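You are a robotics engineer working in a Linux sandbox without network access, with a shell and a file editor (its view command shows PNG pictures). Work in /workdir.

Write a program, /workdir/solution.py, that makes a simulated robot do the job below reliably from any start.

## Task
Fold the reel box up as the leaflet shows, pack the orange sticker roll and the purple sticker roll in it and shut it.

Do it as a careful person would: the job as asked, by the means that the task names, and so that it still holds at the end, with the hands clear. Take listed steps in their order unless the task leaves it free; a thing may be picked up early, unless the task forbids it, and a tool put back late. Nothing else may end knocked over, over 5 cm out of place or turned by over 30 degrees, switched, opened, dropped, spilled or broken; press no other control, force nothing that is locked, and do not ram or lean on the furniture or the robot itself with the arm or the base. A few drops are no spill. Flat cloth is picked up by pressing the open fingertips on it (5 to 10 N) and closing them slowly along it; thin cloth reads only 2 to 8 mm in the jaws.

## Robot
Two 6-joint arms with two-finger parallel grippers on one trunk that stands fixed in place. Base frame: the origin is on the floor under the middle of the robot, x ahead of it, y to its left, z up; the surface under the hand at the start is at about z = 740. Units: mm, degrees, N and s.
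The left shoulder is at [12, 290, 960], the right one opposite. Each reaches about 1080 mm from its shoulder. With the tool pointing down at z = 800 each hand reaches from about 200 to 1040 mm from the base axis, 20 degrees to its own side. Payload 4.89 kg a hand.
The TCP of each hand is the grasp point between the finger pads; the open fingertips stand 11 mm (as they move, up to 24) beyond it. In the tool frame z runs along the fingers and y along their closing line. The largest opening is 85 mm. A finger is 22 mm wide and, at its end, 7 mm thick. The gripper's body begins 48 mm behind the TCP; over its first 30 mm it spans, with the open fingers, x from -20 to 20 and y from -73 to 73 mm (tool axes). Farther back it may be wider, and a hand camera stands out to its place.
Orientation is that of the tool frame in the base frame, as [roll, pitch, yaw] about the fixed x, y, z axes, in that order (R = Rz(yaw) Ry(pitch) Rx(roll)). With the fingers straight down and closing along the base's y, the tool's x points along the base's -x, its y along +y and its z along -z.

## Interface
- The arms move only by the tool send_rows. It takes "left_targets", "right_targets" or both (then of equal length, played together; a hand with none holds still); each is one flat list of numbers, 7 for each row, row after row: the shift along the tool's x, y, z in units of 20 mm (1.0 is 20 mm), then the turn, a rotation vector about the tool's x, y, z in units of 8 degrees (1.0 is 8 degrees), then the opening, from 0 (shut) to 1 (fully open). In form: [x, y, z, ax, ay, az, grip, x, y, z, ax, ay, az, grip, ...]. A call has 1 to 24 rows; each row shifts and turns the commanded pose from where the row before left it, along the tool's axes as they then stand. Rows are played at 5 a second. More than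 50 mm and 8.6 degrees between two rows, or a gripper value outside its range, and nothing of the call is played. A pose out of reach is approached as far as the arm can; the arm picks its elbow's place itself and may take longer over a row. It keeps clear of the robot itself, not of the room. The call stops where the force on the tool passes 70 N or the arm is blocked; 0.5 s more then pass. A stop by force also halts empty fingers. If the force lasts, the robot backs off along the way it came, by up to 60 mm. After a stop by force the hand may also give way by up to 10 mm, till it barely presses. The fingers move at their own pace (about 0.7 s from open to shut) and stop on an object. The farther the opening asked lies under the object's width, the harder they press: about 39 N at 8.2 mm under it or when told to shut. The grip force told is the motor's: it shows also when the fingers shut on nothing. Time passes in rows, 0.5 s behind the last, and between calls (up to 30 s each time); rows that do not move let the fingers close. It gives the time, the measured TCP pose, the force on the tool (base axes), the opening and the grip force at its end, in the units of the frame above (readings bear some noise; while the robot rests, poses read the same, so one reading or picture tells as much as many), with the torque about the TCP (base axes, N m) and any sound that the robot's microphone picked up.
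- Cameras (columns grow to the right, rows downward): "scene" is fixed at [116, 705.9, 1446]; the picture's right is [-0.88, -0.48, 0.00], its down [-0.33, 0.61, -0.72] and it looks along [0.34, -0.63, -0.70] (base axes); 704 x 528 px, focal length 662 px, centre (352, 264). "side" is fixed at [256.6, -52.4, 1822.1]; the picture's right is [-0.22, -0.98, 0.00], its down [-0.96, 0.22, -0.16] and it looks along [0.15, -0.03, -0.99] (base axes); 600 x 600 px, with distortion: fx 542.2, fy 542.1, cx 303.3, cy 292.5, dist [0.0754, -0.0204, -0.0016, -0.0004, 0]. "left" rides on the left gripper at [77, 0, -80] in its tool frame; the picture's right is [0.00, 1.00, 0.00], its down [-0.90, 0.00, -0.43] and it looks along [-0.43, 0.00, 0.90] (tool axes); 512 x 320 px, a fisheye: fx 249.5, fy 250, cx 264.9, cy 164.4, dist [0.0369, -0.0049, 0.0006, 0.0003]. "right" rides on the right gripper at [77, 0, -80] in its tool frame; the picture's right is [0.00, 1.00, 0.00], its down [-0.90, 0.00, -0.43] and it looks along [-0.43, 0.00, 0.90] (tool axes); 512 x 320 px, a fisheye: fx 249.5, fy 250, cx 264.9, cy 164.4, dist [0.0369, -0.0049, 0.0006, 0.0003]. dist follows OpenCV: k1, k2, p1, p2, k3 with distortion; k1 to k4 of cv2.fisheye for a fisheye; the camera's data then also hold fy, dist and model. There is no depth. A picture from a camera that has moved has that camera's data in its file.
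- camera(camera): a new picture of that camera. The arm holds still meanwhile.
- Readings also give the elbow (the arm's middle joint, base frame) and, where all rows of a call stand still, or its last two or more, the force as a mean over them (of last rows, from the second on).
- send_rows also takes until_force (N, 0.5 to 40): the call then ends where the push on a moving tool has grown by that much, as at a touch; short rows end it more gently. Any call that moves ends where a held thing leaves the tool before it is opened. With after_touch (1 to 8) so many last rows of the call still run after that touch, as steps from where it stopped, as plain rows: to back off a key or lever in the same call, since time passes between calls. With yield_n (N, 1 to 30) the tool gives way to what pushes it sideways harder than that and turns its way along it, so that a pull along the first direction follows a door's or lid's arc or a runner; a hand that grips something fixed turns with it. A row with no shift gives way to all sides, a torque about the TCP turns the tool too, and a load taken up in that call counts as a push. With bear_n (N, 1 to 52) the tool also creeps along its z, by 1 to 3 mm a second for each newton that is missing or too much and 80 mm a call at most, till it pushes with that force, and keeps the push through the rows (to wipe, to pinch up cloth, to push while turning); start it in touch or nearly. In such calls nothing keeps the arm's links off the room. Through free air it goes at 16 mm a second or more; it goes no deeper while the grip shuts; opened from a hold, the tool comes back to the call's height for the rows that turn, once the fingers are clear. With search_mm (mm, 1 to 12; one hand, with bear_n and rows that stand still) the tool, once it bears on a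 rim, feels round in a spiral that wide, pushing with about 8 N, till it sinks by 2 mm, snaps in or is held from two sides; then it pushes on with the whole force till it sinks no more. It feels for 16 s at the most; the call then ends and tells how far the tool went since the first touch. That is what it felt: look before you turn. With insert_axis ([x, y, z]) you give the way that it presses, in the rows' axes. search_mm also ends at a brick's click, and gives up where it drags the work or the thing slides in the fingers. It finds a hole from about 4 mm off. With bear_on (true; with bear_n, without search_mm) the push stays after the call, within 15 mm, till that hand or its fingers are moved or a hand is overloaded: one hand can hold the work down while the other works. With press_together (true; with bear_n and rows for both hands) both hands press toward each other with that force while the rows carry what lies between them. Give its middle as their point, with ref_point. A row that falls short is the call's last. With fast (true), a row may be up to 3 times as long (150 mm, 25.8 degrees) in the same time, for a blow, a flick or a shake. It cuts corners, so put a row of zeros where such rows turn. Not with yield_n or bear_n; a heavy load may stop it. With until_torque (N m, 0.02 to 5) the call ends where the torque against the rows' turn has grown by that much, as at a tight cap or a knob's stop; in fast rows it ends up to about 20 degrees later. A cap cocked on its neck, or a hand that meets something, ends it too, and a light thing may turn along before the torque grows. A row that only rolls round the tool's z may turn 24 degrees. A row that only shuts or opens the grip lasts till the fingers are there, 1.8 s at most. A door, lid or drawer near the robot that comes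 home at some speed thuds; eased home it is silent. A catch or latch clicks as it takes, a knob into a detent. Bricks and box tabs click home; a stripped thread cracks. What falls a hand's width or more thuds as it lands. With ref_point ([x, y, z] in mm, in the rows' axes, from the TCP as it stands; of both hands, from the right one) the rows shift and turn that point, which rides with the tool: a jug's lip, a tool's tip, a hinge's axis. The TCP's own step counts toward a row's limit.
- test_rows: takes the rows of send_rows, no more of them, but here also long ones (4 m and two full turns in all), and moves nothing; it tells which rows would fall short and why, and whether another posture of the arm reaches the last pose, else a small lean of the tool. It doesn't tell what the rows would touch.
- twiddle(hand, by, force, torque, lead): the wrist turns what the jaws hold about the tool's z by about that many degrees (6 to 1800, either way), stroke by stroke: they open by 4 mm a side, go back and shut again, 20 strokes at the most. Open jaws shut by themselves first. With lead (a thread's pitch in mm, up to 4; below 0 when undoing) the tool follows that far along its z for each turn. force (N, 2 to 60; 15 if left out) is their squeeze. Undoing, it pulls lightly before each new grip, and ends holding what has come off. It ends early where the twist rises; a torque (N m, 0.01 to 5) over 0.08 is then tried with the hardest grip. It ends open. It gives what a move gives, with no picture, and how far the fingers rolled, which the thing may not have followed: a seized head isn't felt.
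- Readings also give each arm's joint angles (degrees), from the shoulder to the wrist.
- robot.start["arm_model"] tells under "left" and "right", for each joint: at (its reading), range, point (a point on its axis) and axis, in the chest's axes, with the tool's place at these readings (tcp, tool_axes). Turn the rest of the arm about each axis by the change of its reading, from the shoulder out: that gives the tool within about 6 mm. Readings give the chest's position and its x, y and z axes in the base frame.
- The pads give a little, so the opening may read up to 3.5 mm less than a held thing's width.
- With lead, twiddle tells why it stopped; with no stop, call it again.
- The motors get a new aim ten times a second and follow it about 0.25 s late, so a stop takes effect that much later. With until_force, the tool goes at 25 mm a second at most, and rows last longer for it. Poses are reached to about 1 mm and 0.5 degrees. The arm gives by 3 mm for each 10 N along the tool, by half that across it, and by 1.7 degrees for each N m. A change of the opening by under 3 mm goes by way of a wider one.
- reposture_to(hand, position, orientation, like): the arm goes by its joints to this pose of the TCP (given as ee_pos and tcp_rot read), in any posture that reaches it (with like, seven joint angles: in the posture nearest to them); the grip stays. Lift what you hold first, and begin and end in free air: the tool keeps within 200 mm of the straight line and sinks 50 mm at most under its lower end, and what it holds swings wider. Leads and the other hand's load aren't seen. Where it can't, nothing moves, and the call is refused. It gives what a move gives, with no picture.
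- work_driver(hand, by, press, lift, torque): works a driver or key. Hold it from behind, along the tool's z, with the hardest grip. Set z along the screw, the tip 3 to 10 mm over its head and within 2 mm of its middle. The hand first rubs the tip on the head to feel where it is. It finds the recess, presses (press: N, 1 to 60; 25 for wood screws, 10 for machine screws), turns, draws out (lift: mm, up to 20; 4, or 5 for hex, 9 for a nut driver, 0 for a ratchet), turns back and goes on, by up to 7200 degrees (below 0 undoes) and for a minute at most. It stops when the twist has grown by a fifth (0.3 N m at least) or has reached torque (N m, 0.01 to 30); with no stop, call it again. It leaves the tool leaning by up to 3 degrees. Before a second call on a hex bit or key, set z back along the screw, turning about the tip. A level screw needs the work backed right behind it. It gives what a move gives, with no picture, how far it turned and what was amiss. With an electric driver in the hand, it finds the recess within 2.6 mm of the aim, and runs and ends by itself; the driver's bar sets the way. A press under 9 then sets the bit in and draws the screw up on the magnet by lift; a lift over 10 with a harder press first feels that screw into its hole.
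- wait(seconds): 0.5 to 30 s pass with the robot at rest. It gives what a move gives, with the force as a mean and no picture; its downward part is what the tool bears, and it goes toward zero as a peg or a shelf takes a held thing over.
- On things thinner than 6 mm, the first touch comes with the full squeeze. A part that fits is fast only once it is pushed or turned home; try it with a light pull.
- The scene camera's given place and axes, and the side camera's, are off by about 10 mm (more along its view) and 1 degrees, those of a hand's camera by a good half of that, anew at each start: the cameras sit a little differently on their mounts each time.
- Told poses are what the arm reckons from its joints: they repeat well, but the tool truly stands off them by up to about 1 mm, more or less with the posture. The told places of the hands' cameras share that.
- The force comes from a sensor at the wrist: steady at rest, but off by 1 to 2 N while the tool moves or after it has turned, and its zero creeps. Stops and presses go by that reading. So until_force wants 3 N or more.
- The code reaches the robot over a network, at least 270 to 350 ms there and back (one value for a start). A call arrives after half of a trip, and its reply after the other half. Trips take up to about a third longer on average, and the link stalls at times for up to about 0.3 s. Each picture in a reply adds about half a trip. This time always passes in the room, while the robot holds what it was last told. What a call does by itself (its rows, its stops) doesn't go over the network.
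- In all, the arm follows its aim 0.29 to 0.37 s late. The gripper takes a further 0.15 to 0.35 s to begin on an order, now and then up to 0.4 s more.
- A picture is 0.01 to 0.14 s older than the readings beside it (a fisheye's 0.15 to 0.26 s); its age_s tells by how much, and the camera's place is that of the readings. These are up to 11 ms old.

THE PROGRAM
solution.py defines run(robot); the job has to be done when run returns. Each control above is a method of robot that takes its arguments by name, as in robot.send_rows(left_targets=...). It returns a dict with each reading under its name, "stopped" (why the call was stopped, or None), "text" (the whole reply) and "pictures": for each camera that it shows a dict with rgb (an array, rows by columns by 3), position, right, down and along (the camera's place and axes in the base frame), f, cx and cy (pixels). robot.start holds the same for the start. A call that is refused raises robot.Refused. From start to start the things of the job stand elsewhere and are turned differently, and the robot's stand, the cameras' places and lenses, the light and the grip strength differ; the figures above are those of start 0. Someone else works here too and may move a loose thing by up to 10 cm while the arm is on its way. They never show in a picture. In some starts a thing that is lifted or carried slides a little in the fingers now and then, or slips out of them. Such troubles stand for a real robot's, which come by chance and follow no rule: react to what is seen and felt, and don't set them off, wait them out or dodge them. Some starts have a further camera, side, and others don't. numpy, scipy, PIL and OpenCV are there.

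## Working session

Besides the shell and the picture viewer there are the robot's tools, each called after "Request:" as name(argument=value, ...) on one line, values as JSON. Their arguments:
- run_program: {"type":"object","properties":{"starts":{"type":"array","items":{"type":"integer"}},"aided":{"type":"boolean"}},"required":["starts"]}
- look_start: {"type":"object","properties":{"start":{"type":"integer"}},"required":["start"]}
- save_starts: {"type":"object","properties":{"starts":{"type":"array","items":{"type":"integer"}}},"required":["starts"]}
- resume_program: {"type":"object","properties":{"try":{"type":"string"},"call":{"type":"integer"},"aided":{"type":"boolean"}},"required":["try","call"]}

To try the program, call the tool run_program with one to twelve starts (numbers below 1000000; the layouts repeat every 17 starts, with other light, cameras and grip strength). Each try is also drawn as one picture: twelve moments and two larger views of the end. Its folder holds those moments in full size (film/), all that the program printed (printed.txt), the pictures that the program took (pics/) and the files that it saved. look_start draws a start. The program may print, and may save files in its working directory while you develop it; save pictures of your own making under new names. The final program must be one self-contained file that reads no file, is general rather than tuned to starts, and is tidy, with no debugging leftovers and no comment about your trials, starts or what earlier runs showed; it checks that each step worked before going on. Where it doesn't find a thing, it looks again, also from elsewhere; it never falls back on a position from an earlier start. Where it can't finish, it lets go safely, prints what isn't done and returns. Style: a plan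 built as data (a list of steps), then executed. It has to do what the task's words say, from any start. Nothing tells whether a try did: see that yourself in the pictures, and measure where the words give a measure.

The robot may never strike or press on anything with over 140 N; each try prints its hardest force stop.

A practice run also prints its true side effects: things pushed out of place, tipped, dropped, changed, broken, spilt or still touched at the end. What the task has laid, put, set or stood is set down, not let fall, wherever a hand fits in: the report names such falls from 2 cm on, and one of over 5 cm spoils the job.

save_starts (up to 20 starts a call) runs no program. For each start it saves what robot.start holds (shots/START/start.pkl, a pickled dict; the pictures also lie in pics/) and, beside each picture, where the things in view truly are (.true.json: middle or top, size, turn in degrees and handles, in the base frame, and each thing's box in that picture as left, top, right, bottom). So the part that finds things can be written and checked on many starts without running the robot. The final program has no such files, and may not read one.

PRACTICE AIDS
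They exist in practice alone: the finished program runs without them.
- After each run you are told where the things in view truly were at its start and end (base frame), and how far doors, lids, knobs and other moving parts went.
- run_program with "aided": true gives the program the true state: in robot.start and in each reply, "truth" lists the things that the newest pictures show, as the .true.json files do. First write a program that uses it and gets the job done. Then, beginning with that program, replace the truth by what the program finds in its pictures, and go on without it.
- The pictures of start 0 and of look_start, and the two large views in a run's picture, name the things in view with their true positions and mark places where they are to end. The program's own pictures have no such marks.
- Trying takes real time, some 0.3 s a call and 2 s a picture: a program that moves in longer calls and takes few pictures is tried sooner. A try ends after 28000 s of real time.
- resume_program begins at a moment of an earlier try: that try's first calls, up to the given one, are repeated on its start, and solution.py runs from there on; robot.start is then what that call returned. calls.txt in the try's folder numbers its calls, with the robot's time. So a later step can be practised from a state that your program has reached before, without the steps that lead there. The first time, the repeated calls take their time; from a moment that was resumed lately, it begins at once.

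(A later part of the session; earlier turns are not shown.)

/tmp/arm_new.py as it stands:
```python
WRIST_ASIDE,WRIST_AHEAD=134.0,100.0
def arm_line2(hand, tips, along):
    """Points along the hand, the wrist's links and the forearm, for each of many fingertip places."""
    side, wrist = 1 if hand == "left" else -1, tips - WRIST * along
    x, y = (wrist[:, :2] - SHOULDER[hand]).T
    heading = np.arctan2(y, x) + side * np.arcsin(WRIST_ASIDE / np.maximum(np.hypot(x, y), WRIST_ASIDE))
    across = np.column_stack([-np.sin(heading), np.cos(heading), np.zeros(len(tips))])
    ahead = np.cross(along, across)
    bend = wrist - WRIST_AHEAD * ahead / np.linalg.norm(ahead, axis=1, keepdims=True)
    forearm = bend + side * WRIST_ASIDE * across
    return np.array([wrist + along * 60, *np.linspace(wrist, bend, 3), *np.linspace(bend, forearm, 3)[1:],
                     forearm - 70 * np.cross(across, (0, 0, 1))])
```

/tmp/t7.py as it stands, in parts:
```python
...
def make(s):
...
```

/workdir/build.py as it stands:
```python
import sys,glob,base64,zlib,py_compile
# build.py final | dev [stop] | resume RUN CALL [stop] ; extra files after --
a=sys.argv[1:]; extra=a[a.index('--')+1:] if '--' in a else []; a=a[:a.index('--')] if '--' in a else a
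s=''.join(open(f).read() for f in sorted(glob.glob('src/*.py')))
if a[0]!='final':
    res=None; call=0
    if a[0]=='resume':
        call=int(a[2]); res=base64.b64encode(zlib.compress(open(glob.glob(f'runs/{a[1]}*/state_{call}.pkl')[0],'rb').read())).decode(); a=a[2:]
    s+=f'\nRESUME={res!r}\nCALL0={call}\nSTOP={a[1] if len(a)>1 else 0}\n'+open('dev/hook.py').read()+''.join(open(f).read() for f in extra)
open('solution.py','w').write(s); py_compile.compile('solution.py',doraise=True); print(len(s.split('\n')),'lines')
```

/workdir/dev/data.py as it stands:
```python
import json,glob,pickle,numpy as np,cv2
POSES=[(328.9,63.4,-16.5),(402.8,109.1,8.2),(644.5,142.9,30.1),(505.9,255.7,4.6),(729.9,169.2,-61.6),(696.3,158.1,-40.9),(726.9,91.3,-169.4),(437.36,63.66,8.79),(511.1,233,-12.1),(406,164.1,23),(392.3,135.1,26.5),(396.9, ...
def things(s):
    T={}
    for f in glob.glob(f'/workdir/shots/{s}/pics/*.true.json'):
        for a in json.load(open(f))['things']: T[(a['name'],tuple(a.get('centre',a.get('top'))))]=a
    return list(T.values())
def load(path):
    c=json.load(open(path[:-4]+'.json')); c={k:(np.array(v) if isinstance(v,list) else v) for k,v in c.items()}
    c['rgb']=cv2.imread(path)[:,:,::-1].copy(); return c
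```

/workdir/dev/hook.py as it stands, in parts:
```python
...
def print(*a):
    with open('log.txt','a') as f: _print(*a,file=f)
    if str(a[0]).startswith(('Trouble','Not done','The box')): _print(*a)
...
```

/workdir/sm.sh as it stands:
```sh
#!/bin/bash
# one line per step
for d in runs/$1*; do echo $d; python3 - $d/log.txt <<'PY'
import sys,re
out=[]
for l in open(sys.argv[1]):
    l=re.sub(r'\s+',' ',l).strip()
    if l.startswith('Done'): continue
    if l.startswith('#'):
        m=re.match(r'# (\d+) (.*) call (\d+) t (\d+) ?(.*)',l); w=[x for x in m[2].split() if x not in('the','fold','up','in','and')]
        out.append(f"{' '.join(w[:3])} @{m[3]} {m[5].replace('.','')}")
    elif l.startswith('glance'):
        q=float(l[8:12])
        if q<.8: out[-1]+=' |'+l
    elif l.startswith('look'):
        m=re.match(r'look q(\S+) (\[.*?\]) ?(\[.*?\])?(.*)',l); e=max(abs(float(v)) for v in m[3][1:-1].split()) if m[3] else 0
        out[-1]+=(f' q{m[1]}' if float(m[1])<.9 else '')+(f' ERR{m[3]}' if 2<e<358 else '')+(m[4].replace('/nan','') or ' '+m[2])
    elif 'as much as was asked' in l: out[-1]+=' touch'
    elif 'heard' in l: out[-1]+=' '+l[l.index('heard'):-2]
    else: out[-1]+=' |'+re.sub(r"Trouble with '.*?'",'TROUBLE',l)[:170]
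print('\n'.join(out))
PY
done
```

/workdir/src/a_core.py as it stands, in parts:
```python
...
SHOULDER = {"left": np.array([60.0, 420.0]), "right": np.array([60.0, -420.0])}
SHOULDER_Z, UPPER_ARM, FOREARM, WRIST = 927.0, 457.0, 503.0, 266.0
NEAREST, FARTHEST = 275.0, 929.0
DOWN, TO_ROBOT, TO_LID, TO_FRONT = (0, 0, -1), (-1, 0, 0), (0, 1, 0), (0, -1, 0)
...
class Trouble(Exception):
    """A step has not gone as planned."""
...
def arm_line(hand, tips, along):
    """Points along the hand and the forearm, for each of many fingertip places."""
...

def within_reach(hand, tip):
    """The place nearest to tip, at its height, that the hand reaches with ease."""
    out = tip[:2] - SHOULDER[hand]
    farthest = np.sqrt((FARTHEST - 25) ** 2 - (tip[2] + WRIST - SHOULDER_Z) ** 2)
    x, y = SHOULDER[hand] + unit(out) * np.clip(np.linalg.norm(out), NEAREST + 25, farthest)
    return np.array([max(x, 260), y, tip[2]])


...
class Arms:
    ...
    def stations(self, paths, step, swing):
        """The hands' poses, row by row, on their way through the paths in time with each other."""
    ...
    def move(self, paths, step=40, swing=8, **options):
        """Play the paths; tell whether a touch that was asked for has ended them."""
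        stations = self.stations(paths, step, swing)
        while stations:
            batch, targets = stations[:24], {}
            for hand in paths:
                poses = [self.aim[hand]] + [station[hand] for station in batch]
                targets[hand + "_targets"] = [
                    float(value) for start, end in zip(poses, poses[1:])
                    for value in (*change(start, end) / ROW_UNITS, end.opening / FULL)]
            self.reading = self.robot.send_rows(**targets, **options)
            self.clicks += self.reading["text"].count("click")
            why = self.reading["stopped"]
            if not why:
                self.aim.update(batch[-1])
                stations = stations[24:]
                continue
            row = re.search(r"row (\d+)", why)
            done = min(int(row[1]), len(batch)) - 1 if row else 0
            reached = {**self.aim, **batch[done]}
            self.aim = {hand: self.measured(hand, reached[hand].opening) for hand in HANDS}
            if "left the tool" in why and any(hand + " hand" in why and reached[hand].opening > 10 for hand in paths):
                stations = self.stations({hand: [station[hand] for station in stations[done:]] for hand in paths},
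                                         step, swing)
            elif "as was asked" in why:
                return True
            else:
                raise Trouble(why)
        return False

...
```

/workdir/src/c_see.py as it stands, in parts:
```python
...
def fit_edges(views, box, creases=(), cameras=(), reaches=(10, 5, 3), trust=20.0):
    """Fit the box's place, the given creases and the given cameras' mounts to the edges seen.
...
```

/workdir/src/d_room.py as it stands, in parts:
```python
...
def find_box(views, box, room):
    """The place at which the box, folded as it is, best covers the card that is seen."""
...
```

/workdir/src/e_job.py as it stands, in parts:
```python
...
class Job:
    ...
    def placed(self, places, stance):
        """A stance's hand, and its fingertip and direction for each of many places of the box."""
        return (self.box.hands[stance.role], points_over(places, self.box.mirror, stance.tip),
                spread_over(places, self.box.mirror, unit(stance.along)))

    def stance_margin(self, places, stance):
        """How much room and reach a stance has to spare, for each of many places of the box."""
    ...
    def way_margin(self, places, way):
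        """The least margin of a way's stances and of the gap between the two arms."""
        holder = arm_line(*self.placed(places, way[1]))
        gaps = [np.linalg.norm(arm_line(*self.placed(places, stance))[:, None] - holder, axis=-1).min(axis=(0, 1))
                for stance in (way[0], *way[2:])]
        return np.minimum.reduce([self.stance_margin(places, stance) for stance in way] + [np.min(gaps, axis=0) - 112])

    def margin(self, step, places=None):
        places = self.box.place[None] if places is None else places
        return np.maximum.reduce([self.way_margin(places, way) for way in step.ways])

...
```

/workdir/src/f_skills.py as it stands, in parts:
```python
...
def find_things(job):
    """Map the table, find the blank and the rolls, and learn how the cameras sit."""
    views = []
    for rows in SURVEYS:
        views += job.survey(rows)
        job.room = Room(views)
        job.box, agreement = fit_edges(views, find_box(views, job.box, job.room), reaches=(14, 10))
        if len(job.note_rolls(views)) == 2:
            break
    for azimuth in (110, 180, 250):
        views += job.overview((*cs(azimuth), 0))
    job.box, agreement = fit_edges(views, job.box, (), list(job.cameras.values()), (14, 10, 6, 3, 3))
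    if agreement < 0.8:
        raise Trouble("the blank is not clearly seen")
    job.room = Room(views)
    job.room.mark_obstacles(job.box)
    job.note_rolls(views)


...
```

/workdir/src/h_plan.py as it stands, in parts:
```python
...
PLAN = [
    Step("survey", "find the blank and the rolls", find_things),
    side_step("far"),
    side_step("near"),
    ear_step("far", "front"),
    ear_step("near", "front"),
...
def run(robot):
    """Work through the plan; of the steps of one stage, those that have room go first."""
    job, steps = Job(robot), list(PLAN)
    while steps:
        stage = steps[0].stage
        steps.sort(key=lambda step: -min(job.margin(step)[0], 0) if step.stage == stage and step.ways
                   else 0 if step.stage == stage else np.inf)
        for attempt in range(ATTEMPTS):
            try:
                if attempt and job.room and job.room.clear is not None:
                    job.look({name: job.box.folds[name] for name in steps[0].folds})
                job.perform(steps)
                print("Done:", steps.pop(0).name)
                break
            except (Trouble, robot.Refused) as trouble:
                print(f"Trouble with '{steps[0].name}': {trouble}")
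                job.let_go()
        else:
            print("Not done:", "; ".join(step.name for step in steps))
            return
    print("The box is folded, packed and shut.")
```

```bash
cd /workdir && python3 - <<'E'
s=open('src/a_core.py').read()
a=s.index('def arm_line'); b=s.index('def within_reach')
new=open('/tmp/arm_new.py').read().split('\n',1)[1].replace('arm_line2','arm_line')
s=s[:a]+new+s[b:]
s=s.replace("SHOULDER_Z, UPPER_ARM, FOREARM, WRIST = 927.0, 457.0, 503.0, 266.0\nNEAREST, FARTHEST = 275.0, 929.0","SHOULDER_Z, NEAREST, FARTHEST = 927.0, 275.0, 929.0\nWRIST, WRIST_ASIDE, WRIST_AHEAD, ARM_WIDTH = 266.0, 134.0, 100.0, 122.0")
open('src/a_core.py','w').write(s)
s=open('src/e_job.py').read()
s=s.replace("        return np.minimum.reduce([self.stance_margin(places, stance) for stance in way] + [np.min(gaps, axis=0) - 112])","        return np.min([*(self.stance_margin(places, stance) for stance in way), *np.subtract(gaps, ARM_WIDTH)], axis=0)")
open('src/e_job.py','w').write(s)
E
cat > /tmp/t8.py <<'E'
exec(open('/tmp/t7.py').read().split("if __name__")[0])
def gaps(j,way,places):
    holder=arm_line(*j.placed(places,way[1]))
    return np.min([np.linalg.norm(arm_line(*j.placed(places,s))[:,None]-holder,axis=-1) for s in (way[0],*way[2:])])
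print([st.name[-14:] for st in PLAN if st.ways])
for s in range(17):
    j,info=make(s); P=j.box.place[None]
    print(s,j.box.place,' | '.join(' '.join('%s%.0f/%.0f'%(w[0].role[0],min(j.stance_margin(P,x)[0] for x in w),gaps(j,w,P)) for w in st.ways) for st in PLAN[1:3]), ' gaps',*['%.0f'%gaps(j,st.ways[0],P) for st in PLAN[3:] if st.ways])
E
python3 /tmp/t8.py; python3 /tmp/t7.py
```

```text
['p the far side', ' the near side', ' far front ear', 'near front ear', 'e far back ear', ' near back ear', 'r side upright', 'r side upright', ' off the table', 'the front wall', 'ck its tabs in', 'p the far wing', ' the near wing', 'ld up the flap', ' the back wall', 'shut the lid']
0 [329.  63. -16.] f27/162 l2/160 | f-14/118 l-14/162  gaps 413 371 349 351 305 254 213 314 387 156 167 220 153 525
1 [403. 109.   8.] f37/162 l61/162 | f55/140 l55/154  gaps 414 389 351 351 305 272 213 314 387 167 167 236 153 525
2 [644. 143.  30.] f-43/140 l165/162 | f131/161 l26/108  gaps 403 414 351 328 305 305 205 314 387 167 167 236 153 525
3 [506. 256.   5.] f1/162 l200/145 | f116/106 l69/162  gaps 406 366 338 351 305 249 213 314 387 148 167 216 153 525
4 [730. 169. -62.] f18/162 l76/95 | f-31/68 l134/162  gaps 357 332 279 297 263 223 197 263 329 104 155 176 153 516
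5 [696. 158. -41.] f15/162 l81/105 | f45/83 l134/162  gaps 378 346 297 327 288 231 213 287 352 117 167 194 153 521
6 [ 727.   91. -169.] f43/162 l-62/159 | f25/128 l29/140  gaps 414 407 351 351 305 290 213 314 387 167 167 236 153 525
7 [437.  64.   9.] f93/162 l103/162 | f90/150 l90/143  gaps 414 407 351 351 305 290 213 314 387 167 167 236 153 525
8 [511. 233. -12.] f45/162 l191/127 | f121/93 l67/162  gaps 393 356 321 351 303 239 213 314 378 134 167 206 153 523
9 [406. 164.  23.] f7/162 l109/162 | f68/150 l68/136  gaps 414 386 351 351 305 269 213 314 387 167 167 229 153 522
10 [392. 135.  26.] f20/162 l79/162 | f58/160 l58/128  gaps 414 397 351 346 305 280 213 314 387 167 167 234 153 519
11 [397. 118. -10.] f-4/162 l-4/154 | f50/113 l50/162  gaps 410 369 345 351 305 252 213 314 387 152 167 218 153 525
12 [433. 136. -18.] f2/162 l2/137 | f91/99 l55/162  gaps 399 360 330 351 305 243 213 314 387 141 167 210 153 524
13 [349. 150. -12.] f-17/162 l29/149 | f3/105 l0/162  gaps 394 356 337 351 304 240 213 314 387 143 167 204 153 521
14 [409. 242. -14.] f8/162 l24/126 | f64/90 l-27/162  gaps 379 347 316 342 289 232 213 304 368 126 167 193 153 519
15 [427. 147.  -8.] f46/162 l55/150 | f79/109 l56/162  gaps 407 366 341 351 305 249 213 314 387 150 167 216 153 525
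16 [402. 170. -25.] f4/162 l4/126 | f65/91 l3/162  gaps 384 350 318 347 294 234 213 307 371 128 167 198 153 520
0 [329.  63. -16.] [ 27. -14.  28. -37.  48.   8.  67.  10.  50.  61.  -5.  34. -45.  78.  31.  70.]
1 [403. 109.   8.] [ 40.  32.  14.  14.  70.  14.  70.  70.  91.  28.  79.  45. -62.   9.  18.  15.]
2 [644. 143.  30.] [ 40.  39. -16. 128.  73.  73.  73. 149.  91.  31. 109.  45.  45.  73.  31.  86.]
3 [506. 256.   5.] [ 23.  40.  86.  80.  79.  30.  79. 127.  91.  50. 148.  26.  20.  38.  31. 199.]
4 [730. 169. -62.] [  18.   40.  -33.  -33.   15.  134.   52.  102.   75.   91.   91.  -48.  -31.  -62. -152. -192.]
    lid [680. 119. -27.] 1.1737895011901855 [ 18.  40.  56.  68.  50.  50.  50. 113.  63.  25. 197.  13.  27.  18.  31.  42.]
5 [696. 158. -41.] [ 15.  40.  36.  71.  53. 105.  75. 105.  68.  73. 159.  -5.  -8. -24. -25. -62.]
    lid [666. 128. -26.] 1.6420533657073975 [ 23.  40.  13.  44.  92. 106.  99. 117.  53.  98. 200.  13.  31.  22.  31.  58.]
6 [ 727.   91. -169.] [ 40.  18. 106. 122. -13.  24.  64. 130.  91. 116. 116.  11.  15. 114.   4. 118.]
7 [437.  64.   9.] [ 40.  28.  51.  51.  91.  64.  91.  91.  91.  62. 131.  45.  -8.  41.  31.  32.]
8 [511. 233. -12.] [ 40.  40. 119.  89.  99.  68.  99. 117.  91.  73. 196.  12.  45.  45.  31. 253.]
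9 [406. 164.  23.] [  40.   28.  -56.  -56.   77.  -16.   77.   77.   65.   31.   31.   26. -101.  -65.  -60.  -62.]
10 [392. 135.  26.] [  40.   38.  -86.  -86.   68.    4.   68.   68.   66.   27.   27.    6.  -88. -101. -114. -116.]
    lid [402. 115. -18.] 1.8841609954833984 [ 40.  40.  30.  34.  33.  15.  76.  84.  68.  49.  78.  13.  12.  90.  31. 100.]
11 [397. 118. -10.] [ -4.  40.  63.  41.   8.   6.  21.  74.  83.  36. 100.  12. -27.  96.  31. 136.]
12 [433. 136. -18.] [  2.  40.  52.  65. -28.  32.  25. 115.  88.  10. 115.  19.  37.  88.  31. 133.]
13 [349. 150. -12.] [ 27.   0.  66. -10.  88.  -9.  88.  28.  70.  59.  59.  21. -71.  76.  31. 103.]
14 [409. 242. -14.] [  8. -27.  58.  46.  12. -20.  49.  88.  91.  98.  98.  -5.  -2.  71.  31. 117.]
15 [427. 147.  -8.] [ 40.  40.  88.  74.  53.   7.  78. 104.  91.   9. 122.  28. -10.  94.  31. 162.]
16 [402. 170. -25.] [  4.   3.  35.  27.  -5.   3.  27.  88.  72. 107.  71. -18.  30.  76.  31.  91.]
```

```bash
cd /workdir && cat runs/*/log.txt | grep TEXT | sed 's/.*TEXT [0-9]* [0-9.]* //; s/[0-9.]\+/N/g' | cut -c1-170 | sort | uniq -c | sort -rn | head -30
```

```text
     53   TEXT N ['stops so far: N, the hardest at N N']
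     17 ["stopped in row N (right hand): the force on the tool changed by as much as was asked; the commanded pose now lies on the row's line, as far along as the tool got"]
     12 ['left hand out of reach, approached as far as the arm can: row N (row N: joint N at its end (N is at the shoulder); short by N mm and N degrees)']
     10 ['stopped in row N (left hand): the force on the tool passed its limit at N N (the readings are from after the stop); the commanded pose is now the measured one']
     10 ['right hand out of reach, approached as far as the arm can: row N (row N: the arm would meet the other arm; short by N mm and N degrees)']
     10 ['heard: click, click']
      9 ['stopped in row N (right hand): the held thing left the tool; the commanded pose is now the measured one']
      7   TEXT N ["left hand out of reach, approached as far as the arm can: row N (row N: the arm would meet the robot's body; short by N mm and N degrees)"]
      2 ['the left forearm leant on something, up to N N']
      2 ["stopped in row N (left hand): the force on the tool changed by as much as was asked; the commanded pose now lies on the row's line, as far along as the tool got"]
      1 ['left hand out of reach, approached as far as the arm can: row N (row N: the arm would meet the other arm; short by N mm and N degrees)', 'the left forearm leant on some
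      1   TEXT None ['taken']
      1   TEXT N ['stops so far: N, the hardest at N N', 'stopped in row N (left hand): the force on the tool passed its limit at N N (the readings are from after the stop); the 
      1   TEXT N ['right hand out of reach, approached as far as the arm can: row N (row N: the arm would meet the other arm; short by N mm and N degrees)']
      1   TEXT N ['heard: click, click']
```

```bash
cd /workdir && python3 - <<'E'
s=open('src/a_core.py').read()
s=s.replace('''                stations = stations[24:]
                continue
''','''                stations = stations[24:]
                if "leant on" in self.reading["text"]:
                    raise Trouble("an arm touches something")
                continue
''')
open('src/a_core.py','w').write(s)
s=open('src/f_skills.py').read()
s=s.replace("job.box, agreement = fit_edges(views, find_box(views, job.box, job.room), reaches=(14, 10))","job.box, _ = fit_edges(views, find_box(views, job.box, job.room), reaches=(14, 10))")
open('src/f_skills.py','w').write(s)
s=open('src/h_plan.py').read()
s=s.replace('''        stage = steps[0].stage
        steps.sort(key=lambda step: -min(job.margin(step)[0], 0) if step.stage == stage and step.ways
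                   else 0 if step.stage == stage else np.inf)
''','''        peers = [step for step in steps if step.stage == steps[0].stage]
        if len(peers) > 1:
            steps[:len(peers)] = sorted(peers, key=lambda step: -min(job.margin(step)[0], 0))
''')
open('src/h_plan.py','w').write(s)
E
python3 build.py dev
```

```text
1367 lines
```

Request:
run_program(starts=[20,30,31,33,21,25], aided=true)

```text
start 20: the program ran to its end; ended at 799 s after 381 calls; force stops 0; side effects: none; picture: runs/048_start20/film.png
truly, at the start (base frame, mm): reel box middle [506.0, 256.0, 741.0], turned 5.0 degrees; sticker roll middle [448.0, 1.0, 750.0], turned 171.0 degrees; reel box inside top [506.0, 257.0, 743.0], turned 5.0 degrees; sticker roll middle [474.0, -110.0, 750.0], turned 41.0 degrees; reel box inner wall middle [519.0, 98.0, 741.0], turned to 0.0 degrees (shut 90.0, open 0.0); reel box right back ear middle [595.0, 366.0, 741.0], turned to 0.0 degrees (shut 90.0, open 0.0); reel box back wall middle [498.0, 358.0, 741.0], turned to -0.0 degrees (shut 90.0, open 0.0); reel box right side middle [604.0, 263.0, 741.0], turned to -0.0 degrees (shut 90.0, open 0.0); reel box wall top middle [516.0, 125.0, 741.0], turned to -0.0 degrees (shut 90.0, open 0.0); reel box right lid wing middle [577.0, 466.0, 741.0], turned to 0.0 degrees (shut 90.0, open 0.0); reel box lid middle [490.0, 456.0, 741.0], turned to 0.0 degrees (shut 90.0, open 0.0); reel box left back ear middle [400.0, 350.0, 741.0], turned to 0.0 degrees (shut 90.0, open 0.0); reel box front wall middle [514.0, 153.0, 741.0], turned to -0.0 degrees (shut 90.0, open 0.0); reel box left side middle [408.0, 248.0, 741.0], turned to -0.0 degrees (shut 90.0, open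 0.0); reel box right front ear middle [612.0, 159.0, 741.0], turned to -0.0 degrees (shut 90.0, open 0.0); reel box left lid wing middle [402.0, 452.0, 741.0], turned to 0.0 degrees (shut 90.0, open 0.0)
truly, at the end (base frame, mm): reel box middle [518.0, 258.0, 741.0], turned 4.0 degrees; sticker roll middle [546.0, 259.0, 753.0], turned 175.0 degrees; reel box inside top [518.0, 259.0, 743.0], turned 4.0 degrees; sticker roll middle [485.0, 256.0, 753.0], turned 38.0 degrees; reel box wall top middle [523.0, 182.0, 790.0], turned to 86.5 degrees (shut 90.0, open 0.0); reel box lid flap middle [522.0, 190.0, 771.0], turned to 87.3 degrees (shut 90.0, open 0.0); reel box lid middle [517.0, 265.0, 790.0], turned to 92.2 degrees (shut 90.0, open 0.0); reel box front wall middle [523.0, 178.0, 766.0], turned to 89.4 degrees (shut 90.0, open 0.0); reel box inner wall middle [522.0, 186.0, 766.0], turned to 92.6 degrees (shut 90.0, open 0.0); reel box left front ear middle [478.0, 179.0, 765.0], turned to 89.6 degrees (shut 90.0, open 0.0); reel box right front ear middle [567.0, 185.0, 765.0], turned to 89.6 degrees (shut 90.0, open 0.0); reel box left lid wing middle [449.0, 257.0, 772.0], turned to 93.9 degrees (shut 90.0, open 0.0); reel box right lid wing middle [585.0, 266.0, 772.0], turned to 96.2 degrees (shut 90.0, open 0.0); reel box left side middle [445.0, 253.0, 766.0], turned to 91.5 degrees (shut 90.0, open 0.0); reel box right side middle [591.0, 262.0, 766.0], turned to 91.5 degrees (shut 90.0, open 0.0); reel box back wall middle [513.0, 338.0, 766.0], turned to 87.4 degrees (shut 90.0, open 0.0)
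truly, parts that move: reel box inner wall turns from 90 (shut) to 0 (open) degrees: 0 at the start, 0 to 108.4 on the way, 92.6 at the end; reel box right back ear turns from 90 (shut) to 0 (open) degrees: 0 at the start, -74.2 to 157.1 on the way, 89.7 at the end; reel box back wall turns from 90 (shut) to 0 (open) degrees: -0 at the start, -0.3 to 90.6 on the way, 87.4 at the end; reel box right side turns from 90 (shut) to 0 (open) degrees: -0 at the start, -0 to 159.5 on the way, 91.5 at the end; reel box wall top turns from 90 (shut) to 0 (open) degrees: -0 at the start, -0.2 to 98.7 on the way, 86.5 at the end; reel box right lid wing turns from 90 (shut) to 0 (open) degrees: 0 at the start, 0 to 161.7 on the way, 96.2 at the end; reel box lid turns from 90 (shut) to 0 (open) degrees: 0 at the start, -0.2 to 92.2 on the way, 92.2 at the end; reel box left back ear turns from 90 (shut) to 0 (open) degrees: 0 at the start, -72.9 to 158.4 on the way, 90.1 at the end
Trouble with 'pack the purple roll': stopped in row 8 (right hand): the held thing left the tool; the commanded pose is now the measured one
The box is folded, packed and shut.

start 30: the program ran to its end; ended at 754 s after 366 calls; force stops 0; side effects: none; picture: runs/048_start30/film.png
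truly, at the start (base frame, mm): reel box middle [349.0, 150.0, 741.0], turned -12.0 degrees; sticker roll middle [357.0, -207.0, 750.0], turned 62.0 degrees; reel box inside top [350.0, 151.0, 743.0], turned -12.0 degrees; sticker roll middle [677.0, -59.0, 750.0], turned -40.0 degrees; leaflet middle [756.0, 256.0, 873.0], turned -87.0 degrees; reel box right lid wing middle [478.0, 331.0, 741.0], turned to 0.0 degrees (shut 90.0, open 0.0); reel box right back ear middle [467.0, 229.0, 741.0], turned to 0.0 degrees (shut 90.0, open 0.0); reel box lid flap middle [411.0, 438.0, 741.0], turned to 0.0 degrees (shut 90.0, open 0.0); reel box right front ear middle [423.0, 26.0, 741.0], turned to -0.0 degrees (shut 90.0, open 0.0); reel box lid middle [392.0, 346.0, 741.0], turned to 0.0 degrees (shut 90.0, open 0.0); reel box back wall middle [371.0, 251.0, 741.0], turned to -0.0 degrees (shut 90.0, open 0.0); reel box right side middle [445.0, 129.0, 741.0], turned to -0.0 degrees (shut 90.0, open 0.0)
truly, at the end (base frame, mm): reel box middle [407.0, 121.0, 741.0], turned -23.0 degrees; sticker roll middle [433.0, 109.0, 753.0], turned 39.0 degrees; reel box inside top [407.0, 122.0, 743.0], turned -23.0 degrees; sticker roll middle [372.0, 135.0, 753.0], turned -64.0 degrees; reel box wall top middle [377.0, 51.0, 790.0], turned to 87.9 degrees (shut 90.0, open 0.0); reel box lid middle [409.0, 127.0, 788.0], turned to 93.9 degrees (shut 90.0, open 0.0); reel box front wall middle [375.0, 48.0, 766.0], turned to 89.4 degrees (shut 90.0, open 0.0); reel box inner wall middle [378.0, 54.0, 766.0], turned to 91.3 degrees (shut 90.0, open 0.0); reel box lid flap middle [380.0, 58.0, 766.0], turned to 85.8 degrees (shut 90.0, open 0.0); reel box left front ear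 middle [336.0, 68.0, 765.0], turned to 89.6 degrees (shut 90.0, open 0.0); reel box right front ear middle [417.0, 33.0, 765.0], turned to 89.6 degrees (shut 90.0, open 0.0); reel box left lid wing middle [346.0, 151.0, 769.0], turned to 95.0 degrees (shut 90.0, open 0.0); reel box right lid wing middle [471.0, 98.0, 769.0], turned to 95.1 degrees (shut 90.0, open 0.0); reel box back wall middle [438.0, 194.0, 766.0], turned to 87.5 degrees (shut 90.0, open 0.0); reel box left side middle [339.0, 150.0, 766.0], turned to 91.5 degrees (shut 90.0, open 0.0); reel box right side middle [474.0, 92.0, 766.0], turned to 91.5 degrees (shut 90.0, open 0.0)
truly, parts that move: reel box right lid wing turns from 90 (shut) to 0 (open) degrees: 0 at the start, 0 to 160 on the way, 95.1 at the end; reel box right back ear turns from 90 (shut) to 0 (open) degrees: 0 at the start, -75 to 156.9 on the way, 89.7 at the end; reel box lid flap turns from 90 (shut) to 0 (open) degrees: 0 at the start, 0 to 107.3 on the way, 85.8 at the end; reel box right front ear turns from 90 (shut) to 0 (open) degrees: -0 at the start, -75.1 to 157 on the way, 89.6 at the end; reel box lid turns from 90 (shut) to 0 (open) degrees: 0 at the start, -0.3 to 93.9 on the way, 93.9 at the end; reel box back wall turns from 90 (shut) to 0 (open) degrees: -0 at the start, -0.4 to 90.6 on the way, 87.5 at the end; reel box right side turns from 90 (shut) to 0 (open) degrees: -0 at the start, -0 to 159.7 on the way, 91.5 at the end; reel box left back ear turns from 90 (shut) to 0 (open) degrees: 0 at the start, -75.9 to 158.3 on the way, 89.8 at the end
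The box is folded, packed and shut.

start 31: the program ran to its end; ended at 783 s after 368 calls; force stops 0; side effects: none; picture: runs/048_start31/film.png
truly, at the start (base frame, mm): reel box middle [408.0, 242.0, 741.0], turned -14.0 degrees; sticker roll middle [250.0, -195.0, 750.0], turned -154.0 degrees; reel box inside top [409.0, 243.0, 743.0], turned -14.0 degrees; sticker roll middle [480.0, -150.0, 750.0], turned -60.0 degrees; leaflet middle [711.0, 226.0, 873.0], turned -93.0 degrees; reel box right back ear middle [529.0, 317.0, 741.0], turned to 0.0 degrees (shut 90.0, open 0.0); reel box right lid wing middle [544.0, 418.0, 741.0], turned to 0.0 degrees (shut 90.0, open 0.0); reel box right side middle [504.0, 218.0, 741.0], turned to -0.0 degrees (shut 90.0, open 0.0); reel box back wall middle [434.0, 342.0, 741.0], turned to -0.0 degrees (shut 90.0, open 0.0); reel box lid middle [458.0, 437.0, 741.0], turned to 0.0 degrees (shut 90.0, open 0.0); reel box lid flap middle [481.0, 527.0, 741.0], turned to 0.0 degrees (shut 90.0, open 0.0); reel box right front ear middle [478.0, 116.0, 741.0], turned to -0.0 degrees (shut 90.0, open 0.0); reel box left lid wing middle [374.0, 461.0, 741.0], turned to 0.0 degrees (shut 90.0, open 0.0); reel box left back ear middle [339.0, 365.0, 741.0], turned to 0.0 degrees (shut 90.0, open 0.0); reel box front wall middle [383.0, 142.0, 741.0], turned to -0.0 degrees (shut 90.0, open 0.0); reel box left side middle [313.0, 266.0, 741.0], turned to -0.0 degrees (shut 90.0, open 0.0)
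truly, at the end (base frame, mm): reel box middle [412.0, 39.0, 741.0], turned -11.0 degrees; sticker roll middle [442.0, 33.0, 753.0], turned -164.0 degrees; reel box inside top [412.0, 41.0, 743.0], turned -11.0 degrees; sticker roll middle [378.0, 45.0, 753.0], turned -73.0 degrees; reel box wall top middle [398.0, -35.0, 790.0], turned to 89.2 degrees (shut 90.0, open 0.0); reel box lid flap middle [399.0, -27.0, 769.0], turned to 86.8 degrees (shut 90.0, open 0.0); reel box lid middle [413.0, 46.0, 789.0], turned to 92.8 degrees (shut 90.0, open 0.0); reel box front wall middle [397.0, -39.0, 766.0], turned to 89.4 degrees (shut 90.0, open 0.0); reel box inner wall middle [398.0, -32.0, 766.0], turned to 90.0 degrees (shut 90.0, open 0.0); reel box left front ear middle [354.0, -27.0, 765.0], turned to 89.6 degrees (shut 90.0, open 0.0); reel box right front ear middle [441.0, -44.0, 765.0], turned to 89.6 degrees (shut 90.0, open 0.0); reel box left lid wing middle [346.0, 56.0, 771.0], turned to 95.3 degrees (shut 90.0, open 0.0); reel box right lid wing middle [479.0, 31.0, 771.0], turned to 95.2 degrees (shut 90.0, open 0.0); reel box back wall middle [427.0, 118.0, 766.0], turned to 87.4 degrees (shut 90.0, open 0.0); reel box left side middle [340.0, 53.0, 766.0], turned to 91.5 degrees (shut 90.0, open 0.0); reel box right side middle [484.0, 26.0, 766.0], turned to 91.5 degrees (shut 90.0, open 0.0)
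truly, parts that move: reel box right back ear turns from 90 (shut) to 0 (open) degrees: 0 at the start, -72.9 to 157.4 on the way, 90.2 at the end; reel box right lid wing turns from 90 (shut) to 0 (open) degrees: 0 at the start, 0 to 160.2 on the way, 95.2 at the end; reel box right side turns from 90 (shut) to 0 (open) degrees: -0 at the start, -0 to 159.1 on the way, 91.5 at the end; reel box back wall turns from 90 (shut) to 0 (open) degrees: -0 at the start, -0.3 to 90.6 on the way, 87.4 at the end; reel box lid turns from 90 (shut) to 0 (open) degrees: 0 at the start, -0.3 to 92.8 on the way, 92.8 at the end; reel box lid flap turns from 90 (shut) to 0 (open) degrees: 0 at the start, 0 to 106 on the way, 86.8 at the end; reel box right front ear turns from 90 (shut) to 0 (open) degrees: -0 at the start, -73 to 156.7 on the way, 89.6 at the end; reel box left lid wing turns from 90 (shut) to 0 (open) degrees: 0 at the start, 0 to 160.2 on the way, 95.3 at the end
The box is folded, packed and shut.

start 33: the program ran to its end; ended at 775 s after 366 calls; force stops 0; side effects: none; picture: runs/048_start33/film.png
truly, at the start (base frame, mm): reel box middle [402.0, 170.0, 741.0], turned -25.0 degrees; sticker roll middle [304.0, -164.0, 750.0], turned 114.0 degrees; reel box inside top [403.0, 172.0, 743.0], turned -25.0 degrees; sticker roll middle [474.0, -121.0, 750.0], turned -122.0 degrees; reel box right lid wing middle [567.0, 319.0, 741.0], turned to 0.0 degrees (shut 90.0, open 0.0); reel box lid flap middle [524.0, 438.0, 741.0], turned to 0.0 degrees (shut 90.0, open 0.0); leaflet middle [696.0, 169.0, 873.0], turned -105.0 degrees; reel box lid middle [485.0, 353.0, 741.0], turned to 0.0 degrees (shut 90.0, open 0.0); reel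 box right back ear middle [534.0, 223.0, 741.0], turned to 0.0 degrees (shut 90.0, open 0.0); reel box left lid wing middle [407.0, 392.0, 741.0], turned to 0.0 degrees (shut 90.0, open 0.0); reel box back wall middle [445.0, 264.0, 741.0], turned to -0.0 degrees (shut 90.0, open 0.0); reel box left back ear middle [355.0, 304.0, 741.0], turned to 0.0 degrees (shut 90.0, open 0.0); reel box right front ear middle [447.0, 34.0, 741.0], turned to -0.0 degrees (shut 90.0, open 0.0); reel box right side middle [491.0, 129.0, 741.0], turned to -0.0 degrees (shut 90.0, open 0.0); reel box inner wall middle [336.0, 26.0, 741.0], turned to 0.0 degrees (shut 90.0, open 0.0); reel box wall top middle [348.0, 51.0, 741.0], turned to -0.0 degrees (shut 90.0, open 0.0)
truly, at the end (base frame, mm): reel box middle [443.0, 260.0, 741.0], turned -9.0 degrees; sticker roll middle [471.0, 256.0, 753.0], turned 105.0 degrees; reel box inside top [444.0, 262.0, 743.0], turned -9.0 degrees; sticker roll middle [405.0, 267.0, 753.0], turned -131.0 degrees; reel box wall top middle [431.0, 185.0, 790.0], turned to 86.3 degrees (shut 90.0, open 0.0); reel box lid flap middle [433.0, 193.0, 769.0], turned to 86.6 degrees (shut 90.0, open 0.0); reel box lid middle [445.0, 267.0, 789.0], turned to 93.1 degrees (shut 90.0, open 0.0); reel box front wall middle [431.0, 182.0, 766.0], turned to 89.4 degrees (shut 90.0, open 0.0); reel box inner wall middle [432.0, 189.0, 766.0], turned to 92.8 degrees (shut 90.0, open 0.0); reel box left front ear middle [388.0, 192.0, 765.0], turned to 89.6 degrees (shut 90.0, open 0.0); reel box right front ear middle [475.0, 178.0, 765.0], turned to 89.6 degrees (shut 90.0, open 0.0); reel box right lid wing middle [511.0, 253.0, 771.0], turned to 96.5 degrees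 (shut 90.0, open 0.0); reel box left lid wing middle [377.0, 275.0, 770.0], turned to 93.6 degrees (shut 90.0, open 0.0); reel box back wall middle [456.0, 339.0, 766.0], turned to 87.4 degrees (shut 90.0, open 0.0); reel box left side middle [371.0, 272.0, 766.0], turned to 91.5 degrees (shut 90.0, open 0.0); reel box right side middle [516.0, 248.0, 766.0], turned to 91.5 degrees (shut 90.0, open 0.0)
truly, parts that move: reel box right lid wing turns from 90 (shut) to 0 (open) degrees: 0 at the start, 0 to 162.1 on the way, 96.5 at the end; reel box lid flap turns from 90 (shut) to 0 (open) degrees: 0 at the start, 0 to 106 on the way, 86.6 at the end; reel box lid turns from 90 (shut) to 0 (open) degrees: 0 at the start, -0.3 to 93.1 on the way, 93.1 at the end; reel box right back ear turns from 90 (shut) to 0 (open) degrees: 0 at the start, -74.3 to 156.3 on the way, 89.5 at the end; reel box left lid wing turns from 90 (shut) to 0 (open) degrees: 0 at the start, 0 to 159.8 on the way, 93.6 at the end; reel box back wall turns from 90 (shut) to 0 (open) degrees: -0 at the start, -0.3 to 90.6 on the way, 87.4 at the end; reel box left back ear turns from 90 (shut) to 0 (open) degrees: 0 at the start, -76.2 to 159.1 on the way, 89.9 at the end; reel box right front ear turns from 90 (shut) to 0 (open) degrees: -0 at the start, -74.3 to 158 on the way, 89.6 at the end
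The box is folded, packed and shut.

start 21: the program ran to its end; ended at 844 s after 391 calls; force stops 0; side effects: none; picture: runs/048_start21/film.png
truly, at the start (base frame, mm): reel box middle [730.0, 169.0, 741.0], turned -62.0 degrees; sticker roll middle [498.0, -54.0, 750.0], turned 141.0 degrees; reel box inside top [731.0, 170.0, 743.0], turned -62.0 degrees; sticker roll middle [636.0, -109.0, 750.0], turned 105.0 degrees; reel box left side middle [683.0, 256.0, 741.0], turned to -0.0 degrees (shut 90.0, open 0.0); reel box left back ear middle [773.0, 304.0, 741.0], turned to 0.0 degrees (shut 90.0, open 0.0); reel box left front ear middle [591.0, 205.0, 741.0], turned to -0.0 degrees (shut 90.0, open 0.0); reel box back wall middle [821.0, 218.0, 741.0], turned to -0.0 degrees (shut 90.0, open 0.0); reel box front wall middle [639.0, 120.0, 741.0], turned to -0.0 degrees (shut 90.0, open 0.0); reel box left lid wing middle [868.0, 344.0, 741.0], turned to 0.0 degrees (shut 90.0, open 0.0); reel box wall top middle [615.0, 107.0, 741.0], turned to -0.0 degrees (shut 90.0, open 0.0); reel box inner wall middle [591.0, 94.0, 741.0], turned to 0.0 degrees (shut 90.0, open 0.0); reel box lid middle [907.0, 265.0, 741.0], turned to 0.0 degrees (shut 90.0, open 0.0); reel box right side middle [777.0, 83.0, 741.0], turned to -0.0 degrees (shut 90.0, open 0.0); reel box right back ear middle [867.0, 132.0, 741.0], turned to 0.0 degrees (shut 90.0, open 0.0); reel box right front ear middle [684.0, 33.0, 741.0], turned to -0.0 degrees (shut 90.0, open 0.0)
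truly, at the end (base frame, mm): reel box middle [690.0, 108.0, 741.0], turned -28.0 degrees; sticker roll middle [717.0, 94.0, 753.0], turned 114.0 degrees; reel box inside top [691.0, 110.0, 743.0], turned -28.0 degrees; sticker roll middle [662.0, 124.0, 753.0], turned 77.0 degrees; reel box wall top middle [654.0, 41.0, 790.0], turned to 87.0 degrees (shut 90.0, open 0.0); reel box front wall middle [652.0, 39.0, 766.0], turned to 89.4 degrees (shut 90.0, open 0.0); reel box lid middle [693.0, 114.0, 787.0], turned to 94.6 degrees (shut 90.0, open 0.0); reel box inner wall middle [656.0, 45.0, 766.0], turned to 92.1 degrees (shut 90.0, open 0.0); reel box lid flap middle [658.0, 49.0, 764.0], turned to 85.1 degrees (shut 90.0, open 0.0); reel box left front ear middle [615.0, 63.0, 765.0], turned to 89.6 degrees (shut 90.0, open 0.0); reel box right front ear middle [693.0, 21.0, 765.0], turned to 89.6 degrees (shut 90.0, open 0.0); reel box left lid wing middle [633.0, 145.0, 768.0], turned to 95.4 degrees (shut 90.0, open 0.0); reel box right lid wing middle [752.0, 80.0, 768.0], turned to 94.4 degrees (shut 90.0, open 0.0); reel box left side middle [626.0, 143.0, 766.0], turned to 91.5 degrees (shut 90.0, open 0.0); reel box right side middle [755.0, 73.0, 766.0], turned to 91.6 degrees (shut 90.0, open 0.0); reel box back wall middle [728.0, 179.0, 766.0], turned to 87.6 degrees (shut 90.0, open 0.0)
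truly, parts that move: reel box left side turns from 90 (shut) to 0 (open) degrees: -0 at the start, -0 to 159.6 on the way, 91.5 at the end; reel box left back ear turns from 90 (shut) to 0 (open) degrees: 0 at the start, -74.5 to 157 on the way, 89.9 at the end; reel box left front ear turns from 90 (shut) to 0 (open) degrees: -0 at the start, -74.6 to 160.6 on the way, 89.6 at the end; reel box back wall turns from 90 (shut) to 0 (open) degrees: -0 at the start, -0.8 to 90.6 on the way, 87.6 at the end; reel box front wall turns from 90 (shut) to 0 (open) degrees: -0 at the start, -0 to 90.8 on the way, 89.4 at the end; reel box left lid wing turns from 90 (shut) to 0 (open) degrees: 0 at the start, 0 to 160.4 on the way, 95.4 at the end; reel box wall top turns from 90 (shut) to 0 (open) degrees: -0 at the start, -0.4 to 98.5 on the way, 87 at the end; reel box inner wall turns from 90 (shut) to 0 (open) degrees: 0 at the start, 0 to 101.3 on the way, 92.1 at the end
Trouble with 'roll the inner wall over and click its tabs in': stopped in row 15 (right hand): the held thing left the tool; the commanded pose is now the measured one
The box is folded, packed and shut.

start 25: the program ran to its end; ended at 780 s after 365 calls; force stops 0; side effects: none; picture: runs/048_start25/film.png
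truly, at the start (base frame, mm): reel box middle [511.0, 233.0, 741.0], turned -12.0 degrees; sticker roll middle [359.0, 5.0, 750.0], turned -58.0 degrees; reel box inside top [511.0, 235.0, 743.0], turned -12.0 degrees; sticker roll middle [681.0, -52.0, 750.0], turned -68.0 degrees; reel box right lid wing middle [640.0, 415.0, 741.0], turned to 0.0 degrees (shut 90.0, open 0.0); reel box lid middle [553.0, 430.0, 741.0], turned to 0.0 degrees (shut 90.0, open 0.0); reel box right back ear middle [628.0, 313.0, 741.0], turned to 0.0 degrees (shut 90.0, open 0.0); reel box lid flap middle [573.0, 521.0, 741.0], turned to 0.0 degrees (shut 90.0, open 0.0); reel box back wall middle [533.0, 334.0, 741.0], turned to -0.0 degrees (shut 90.0, open 0.0); reel box left lid wing middle [468.0, 451.0, 741.0], turned to 0.0 degrees (shut 90.0, open 0.0); leaflet middle [806.0, 227.0, 873.0], turned -75.0 degrees; reel box left back ear middle [437.0, 354.0, 741.0], turned to 0.0 degrees (shut 90.0, open 0.0); reel box right side middle [607.0, 213.0, 741.0], turned to -0.0 degrees (shut 90.0, open 0.0); reel box right front ear middle [585.0, 110.0, 741.0], turned to -0.0 degrees (shut 90.0, open 0.0); reel box left side middle [415.0, 254.0, 741.0], turned to -0.0 degrees (shut 90.0, open 0.0); reel box inner wall middle [478.0, 79.0, 741.0], turned to 0.0 degrees (shut 90.0, open 0.0)
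truly, at the end (base frame, mm): reel box middle [492.0, 234.0, 741.0], turned -3.0 degrees; sticker roll middle [521.0, 233.0, 753.0], turned -60.0 degrees; reel box inside top [492.0, 236.0, 743.0], turned -3.0 degrees; sticker roll middle [455.0, 237.0, 753.0], turned -71.0 degrees; reel box wall top middle [488.0, 158.0, 790.0], turned to 86.9 degrees (shut 90.0, open 0.0); reel box front wall middle [488.0, 155.0, 766.0], turned to 89.4 degrees (shut 90.0, open 0.0); reel box inner wall middle [488.0, 162.0, 766.0], turned to 92.3 degrees (shut 90.0, open 0.0); reel box lid middle [492.0, 241.0, 787.0], turned to 94.3 degrees (shut 90.0, open 0.0); reel box lid flap middle [488.0, 166.0, 765.0], turned to 85.4 degrees (shut 90.0, open 0.0); reel box left front ear middle [444.0, 160.0, 765.0], turned to 89.6 degrees (shut 90.0, open 0.0); reel box right front ear middle [532.0, 156.0, 765.0], turned to 89.6 degrees (shut 90.0, open 0.0); reel box left lid wing middle [424.0, 242.0, 769.0], turned to 95.3 degrees (shut 90.0, open 0.0); reel box right lid wing middle [559.0, 235.0, 769.0], turned to 95.8 degrees (shut 90.0, open 0.0); reel box back wall middle [495.0, 314.0, 766.0], turned to 87.5 degrees (shut 90.0, open 0.0); reel box left side middle [418.0, 237.0, 766.0], turned to 91.5 degrees (shut 90.0, open 0.0); reel box right side middle [565.0, 230.0, 766.0], turned to 91.5 degrees (shut 90.0, open 0.0)
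truly, parts that move: reel box right lid wing turns from 90 (shut) to 0 (open) degrees: 0 at the start, 0 to 161.1 on the way, 95.8 at the end; reel box lid turns from 90 (shut) to 0 (open) degrees: 0 at the start, -0.3 to 94.3 on the way, 94.3 at the end; reel box right back ear turns from 90 (shut) to 0 (open) degrees: 0 at the start, -74.3 to 156.4 on the way, 89.5 at the end; reel box lid flap turns from 90 (shut) to 0 (open) degrees: 0 at the start, 0 to 106.4 on the way, 85.4 at the end; reel box back wall turns from 90 (shut) to 0 (open) degrees: -0 at the start, -0.3 to 90.6 on the way, 87.5 at the end; reel box left lid wing turns from 90 (shut) to 0 (open) degrees: 0 at the start, 0 to 160.1 on the way, 95.3 at the end; reel box left back ear turns from 90 (shut) to 0 (open) degrees: 0 at the start, -75.5 to 158.6 on the way, 89.6 at the end; reel box right side turns from 90 (shut) to 0 (open) degrees: -0 at the start, -0 to 159.5 on the way, 91.5 at the end
The box is folded, packed and shut.
```

```bash
cd /workdir; ./sm.sh 048_start20 | tail -5; ./sm.sh 048_start21 | sed -n 10,14p;  ./sm.sh 048 | grep -E "\||ERR| q0" | cut -c1-200; tail -22 runs/048_start20/log.txt | cut -c1-200; tail -75 runs/048_start20/calls.txt | head -45 | cut -c1-100
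```

```text
raise back wall @274 [31] bw=36/38 l=4/-0 f=41/48
pack orange roll @291  touch [515.8 260.1 3.6]
pack purple roll @312  |TEXT 323 693.4 ['stopped in row 8 (right hand): the held thing left the tool; the commanded pose is now the measured one'] |TROUBLE: stopped in row 8 (right hand): the held thing left the tool; the commanded pose is now the measured one [515.9 260.1 3.7]
pack purple roll @328  touch [515.8 260. 3.6]
shut lid @358 [181] bw=87/87 l=87/92 f=88/87 |The box is folded, packed and shut.
set near side @146 [95] ns=92/92
lift front strip @157 [59] fw=21/20
front wall @175 [38] fw=52/51 wt=30/43 iw=16/2
roll inner wall @188 [156] |TEXT 196 424.4 ['stopped in row 15 (right hand): the held thing left the tool; the commanded pose is now the measured one'] |TROUBLE: stopped in row 15 (right hand): the held thing left the tool; the commanded pose is now the measured one fw=90/90 wt=45/80 iw=23/99
roll inner wall @202 [156] heard: click, click fw=89/89 wt=90/87 iw=90/92
roll inner wall @180 [155] |TEXT 188 396.9 ['stopped in row 5 (right hand): the held thing left the tool; the commanded pose is now the measured one'] heard: click, click fw=87/89 wt=89/86 iw=90/93
pack purple roll @312  |TEXT 323 693.4 ['stopped in row 8 (right hand): the held thing left the tool; the commanded pose is now the measured one'] |TROUBLE: stopped in row 8 (right hand): the held thi
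shut lid @358 [181] bw=87/87 l=87/92 f=88/87 |The box is folded, packed and shut.
far front ear @94 [-36] |slide lid 76 [732.4 168.8 -61.6] -> [692.4 118.8 -31.6] [692.2 119. -31.7] ffe=90/91 fs=87/86
roll inner wall @188 [156] |TEXT 196 424.4 ['stopped in row 15 (right hand): the held thing left the tool; the commanded pose is now the measured one'] |TROUBLE: stopped in row 15 (right hand): the he
flap @268 [-1] |slide lid 73 [700. 121. -33.5] -> [690. 111. -28.5] [689.6 110.4 -28.7] f=58/56 l=-0/0
shut lid @368 [20] bw=88/88 l=87/95 f=89/85 |The box is folded, packed and shut.
far back ear @110 [-26] |slide lid 76 [514.6 233.7 -11.7] -> [484.6 233.7 -1.7] [483.4 234. -1.9] fbe=89/90 fs=86/85
shut lid @342 [130] bw=89/88 l=87/94 f=89/85 |The box is folded, packed and shut.
near side @46 [-18] |slide lid 71 [348.7 151. -12.3] -> [398.7 121. -22.3] [398. 121. -22.4] ns=96/95 nfe=-42/-43 nbe=-43/-43
shut lid @343 [64] bw=89/88 l=87/94 f=90/86 |The box is folded, packed and shut.
near side @45 [-27] |slide lid 71 [408.9 241.6 -14.2] -> [398.9 41.6 -9.2] [398.9 41.2 -9.2] ns=95/95 nfe=-41/-42 nbe=-42/-42
shut lid @345 [103] |glance q0.66 [-0.1 -1.3 0. ] bw=88/87 l=88/93 f=66/87 |The box is folded, packed and shut.
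far back ear @110 [-6] |slide lid 76 [406.4 170.4 -23.8] -> [436.4 260.4 -8.8] [436.2 260.7 -8.7] fbe=87/90 fs=86/85
shut lid @343 [119] bw=87/87 l=88/93 f=88/87 |The box is folded, packed and shut.
  glance q0.98 [-0.6 -0.7 -0.2]
  look q0.99 [515.5 259.9   3.6] [-0.5  0.9 -0.4] bw=36/38 l=4/-0 f=41/48
Done: raise the back wall
# 16 pack the orange roll call 291 t 627 
  glance q0.88 [-0.1  2.  -0.2]
   TEXT 306 661.4 ["stopped in row 8 (right hand): the force on the tool changed by as much as was asked; the commanded pose now lies on the row's line, as far along as the tool got"]
  look q0.99 [515.8 260.1   3.6] [-0.2  0.1 -0.4]
Done: pack the orange roll
# 17 pack the purple roll call 312 t 670 
   TEXT 323 693.4 ['stopped in row 8 (right hand): the held thing left the tool; the commanded pose is now the measured one']
Trouble with 'pack the purple roll': stopped in row 8 (right hand): the held thing left the tool; the commanded pose is now the measured one
  look q0.99 [515.9 260.1   3.7] [-0.1  0.1 -0.3]
# 17 pack the purple roll call 328 t 700 
  glance q0.96 [-0.1  1.9 -0.4]
   TEXT 352 745.8 ["stopped in row 8 (right hand): the force on the tool changed by as much as was asked; the commanded pose now lies on the row's line, as far along as the tool got"]
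  look q0.99 [515.8 260.    3.6] [-0.2  0.  -0.4]
Done: pack the purple roll
# 18 shut the lid call 358 t 755 [181.]
  glance q0.91 [ 0.9 -3.8  0.4]
  look q0.99 [517.8 258.3   3.3] [-0.2  0.3 -0.7] bw=87/87 l=87/92 f=88/87
Done: shut the lid
The box is folded, packed and shut.
307 663.8 s send_rows
308 665.5 s send_rows
309 668.9 s send_rows
310 670.2 s wait
311 670.5 s camera
312 671.0 s camera
313 674.5 s send_rows
314 675.8 s wait
315 680.0 s send_rows
316 681.3 s wait
317 681.6 s camera
318 683.4 s send_rows
319 684.7 s wait
320 685.0 s camera
321 688.4 s send_rows
322 691.2 s send_rows
323 693.4 s send_rows
324 695.6 s send_rows
325 699.0 s send_rows
326 700.3 s wait
327 700.6 s camera
328 701.1 s camera
329 702.6 s send_rows
330 706.9 s send_rows
331 708.2 s wait
332 708.7 s camera
333 709.2 s camera
334 712.9 s send_rows
335 714.2 s wait
336 714.5 s camera
337 715.0 s camera
338 718.0 s send_rows
339 719.3 s wait
340 721.9 s send_rows
341 723.2 s wait
342 723.5 s camera
343 725.2 s send_rows
344 726.5 s wait
345 726.8 s camera
346 730.2 s send_rows
347 733.2 s send_rows
348 738.2 s send_rows
349 739.5 s wait
350 739.7 s camera
351 742.9 s send_rows
```

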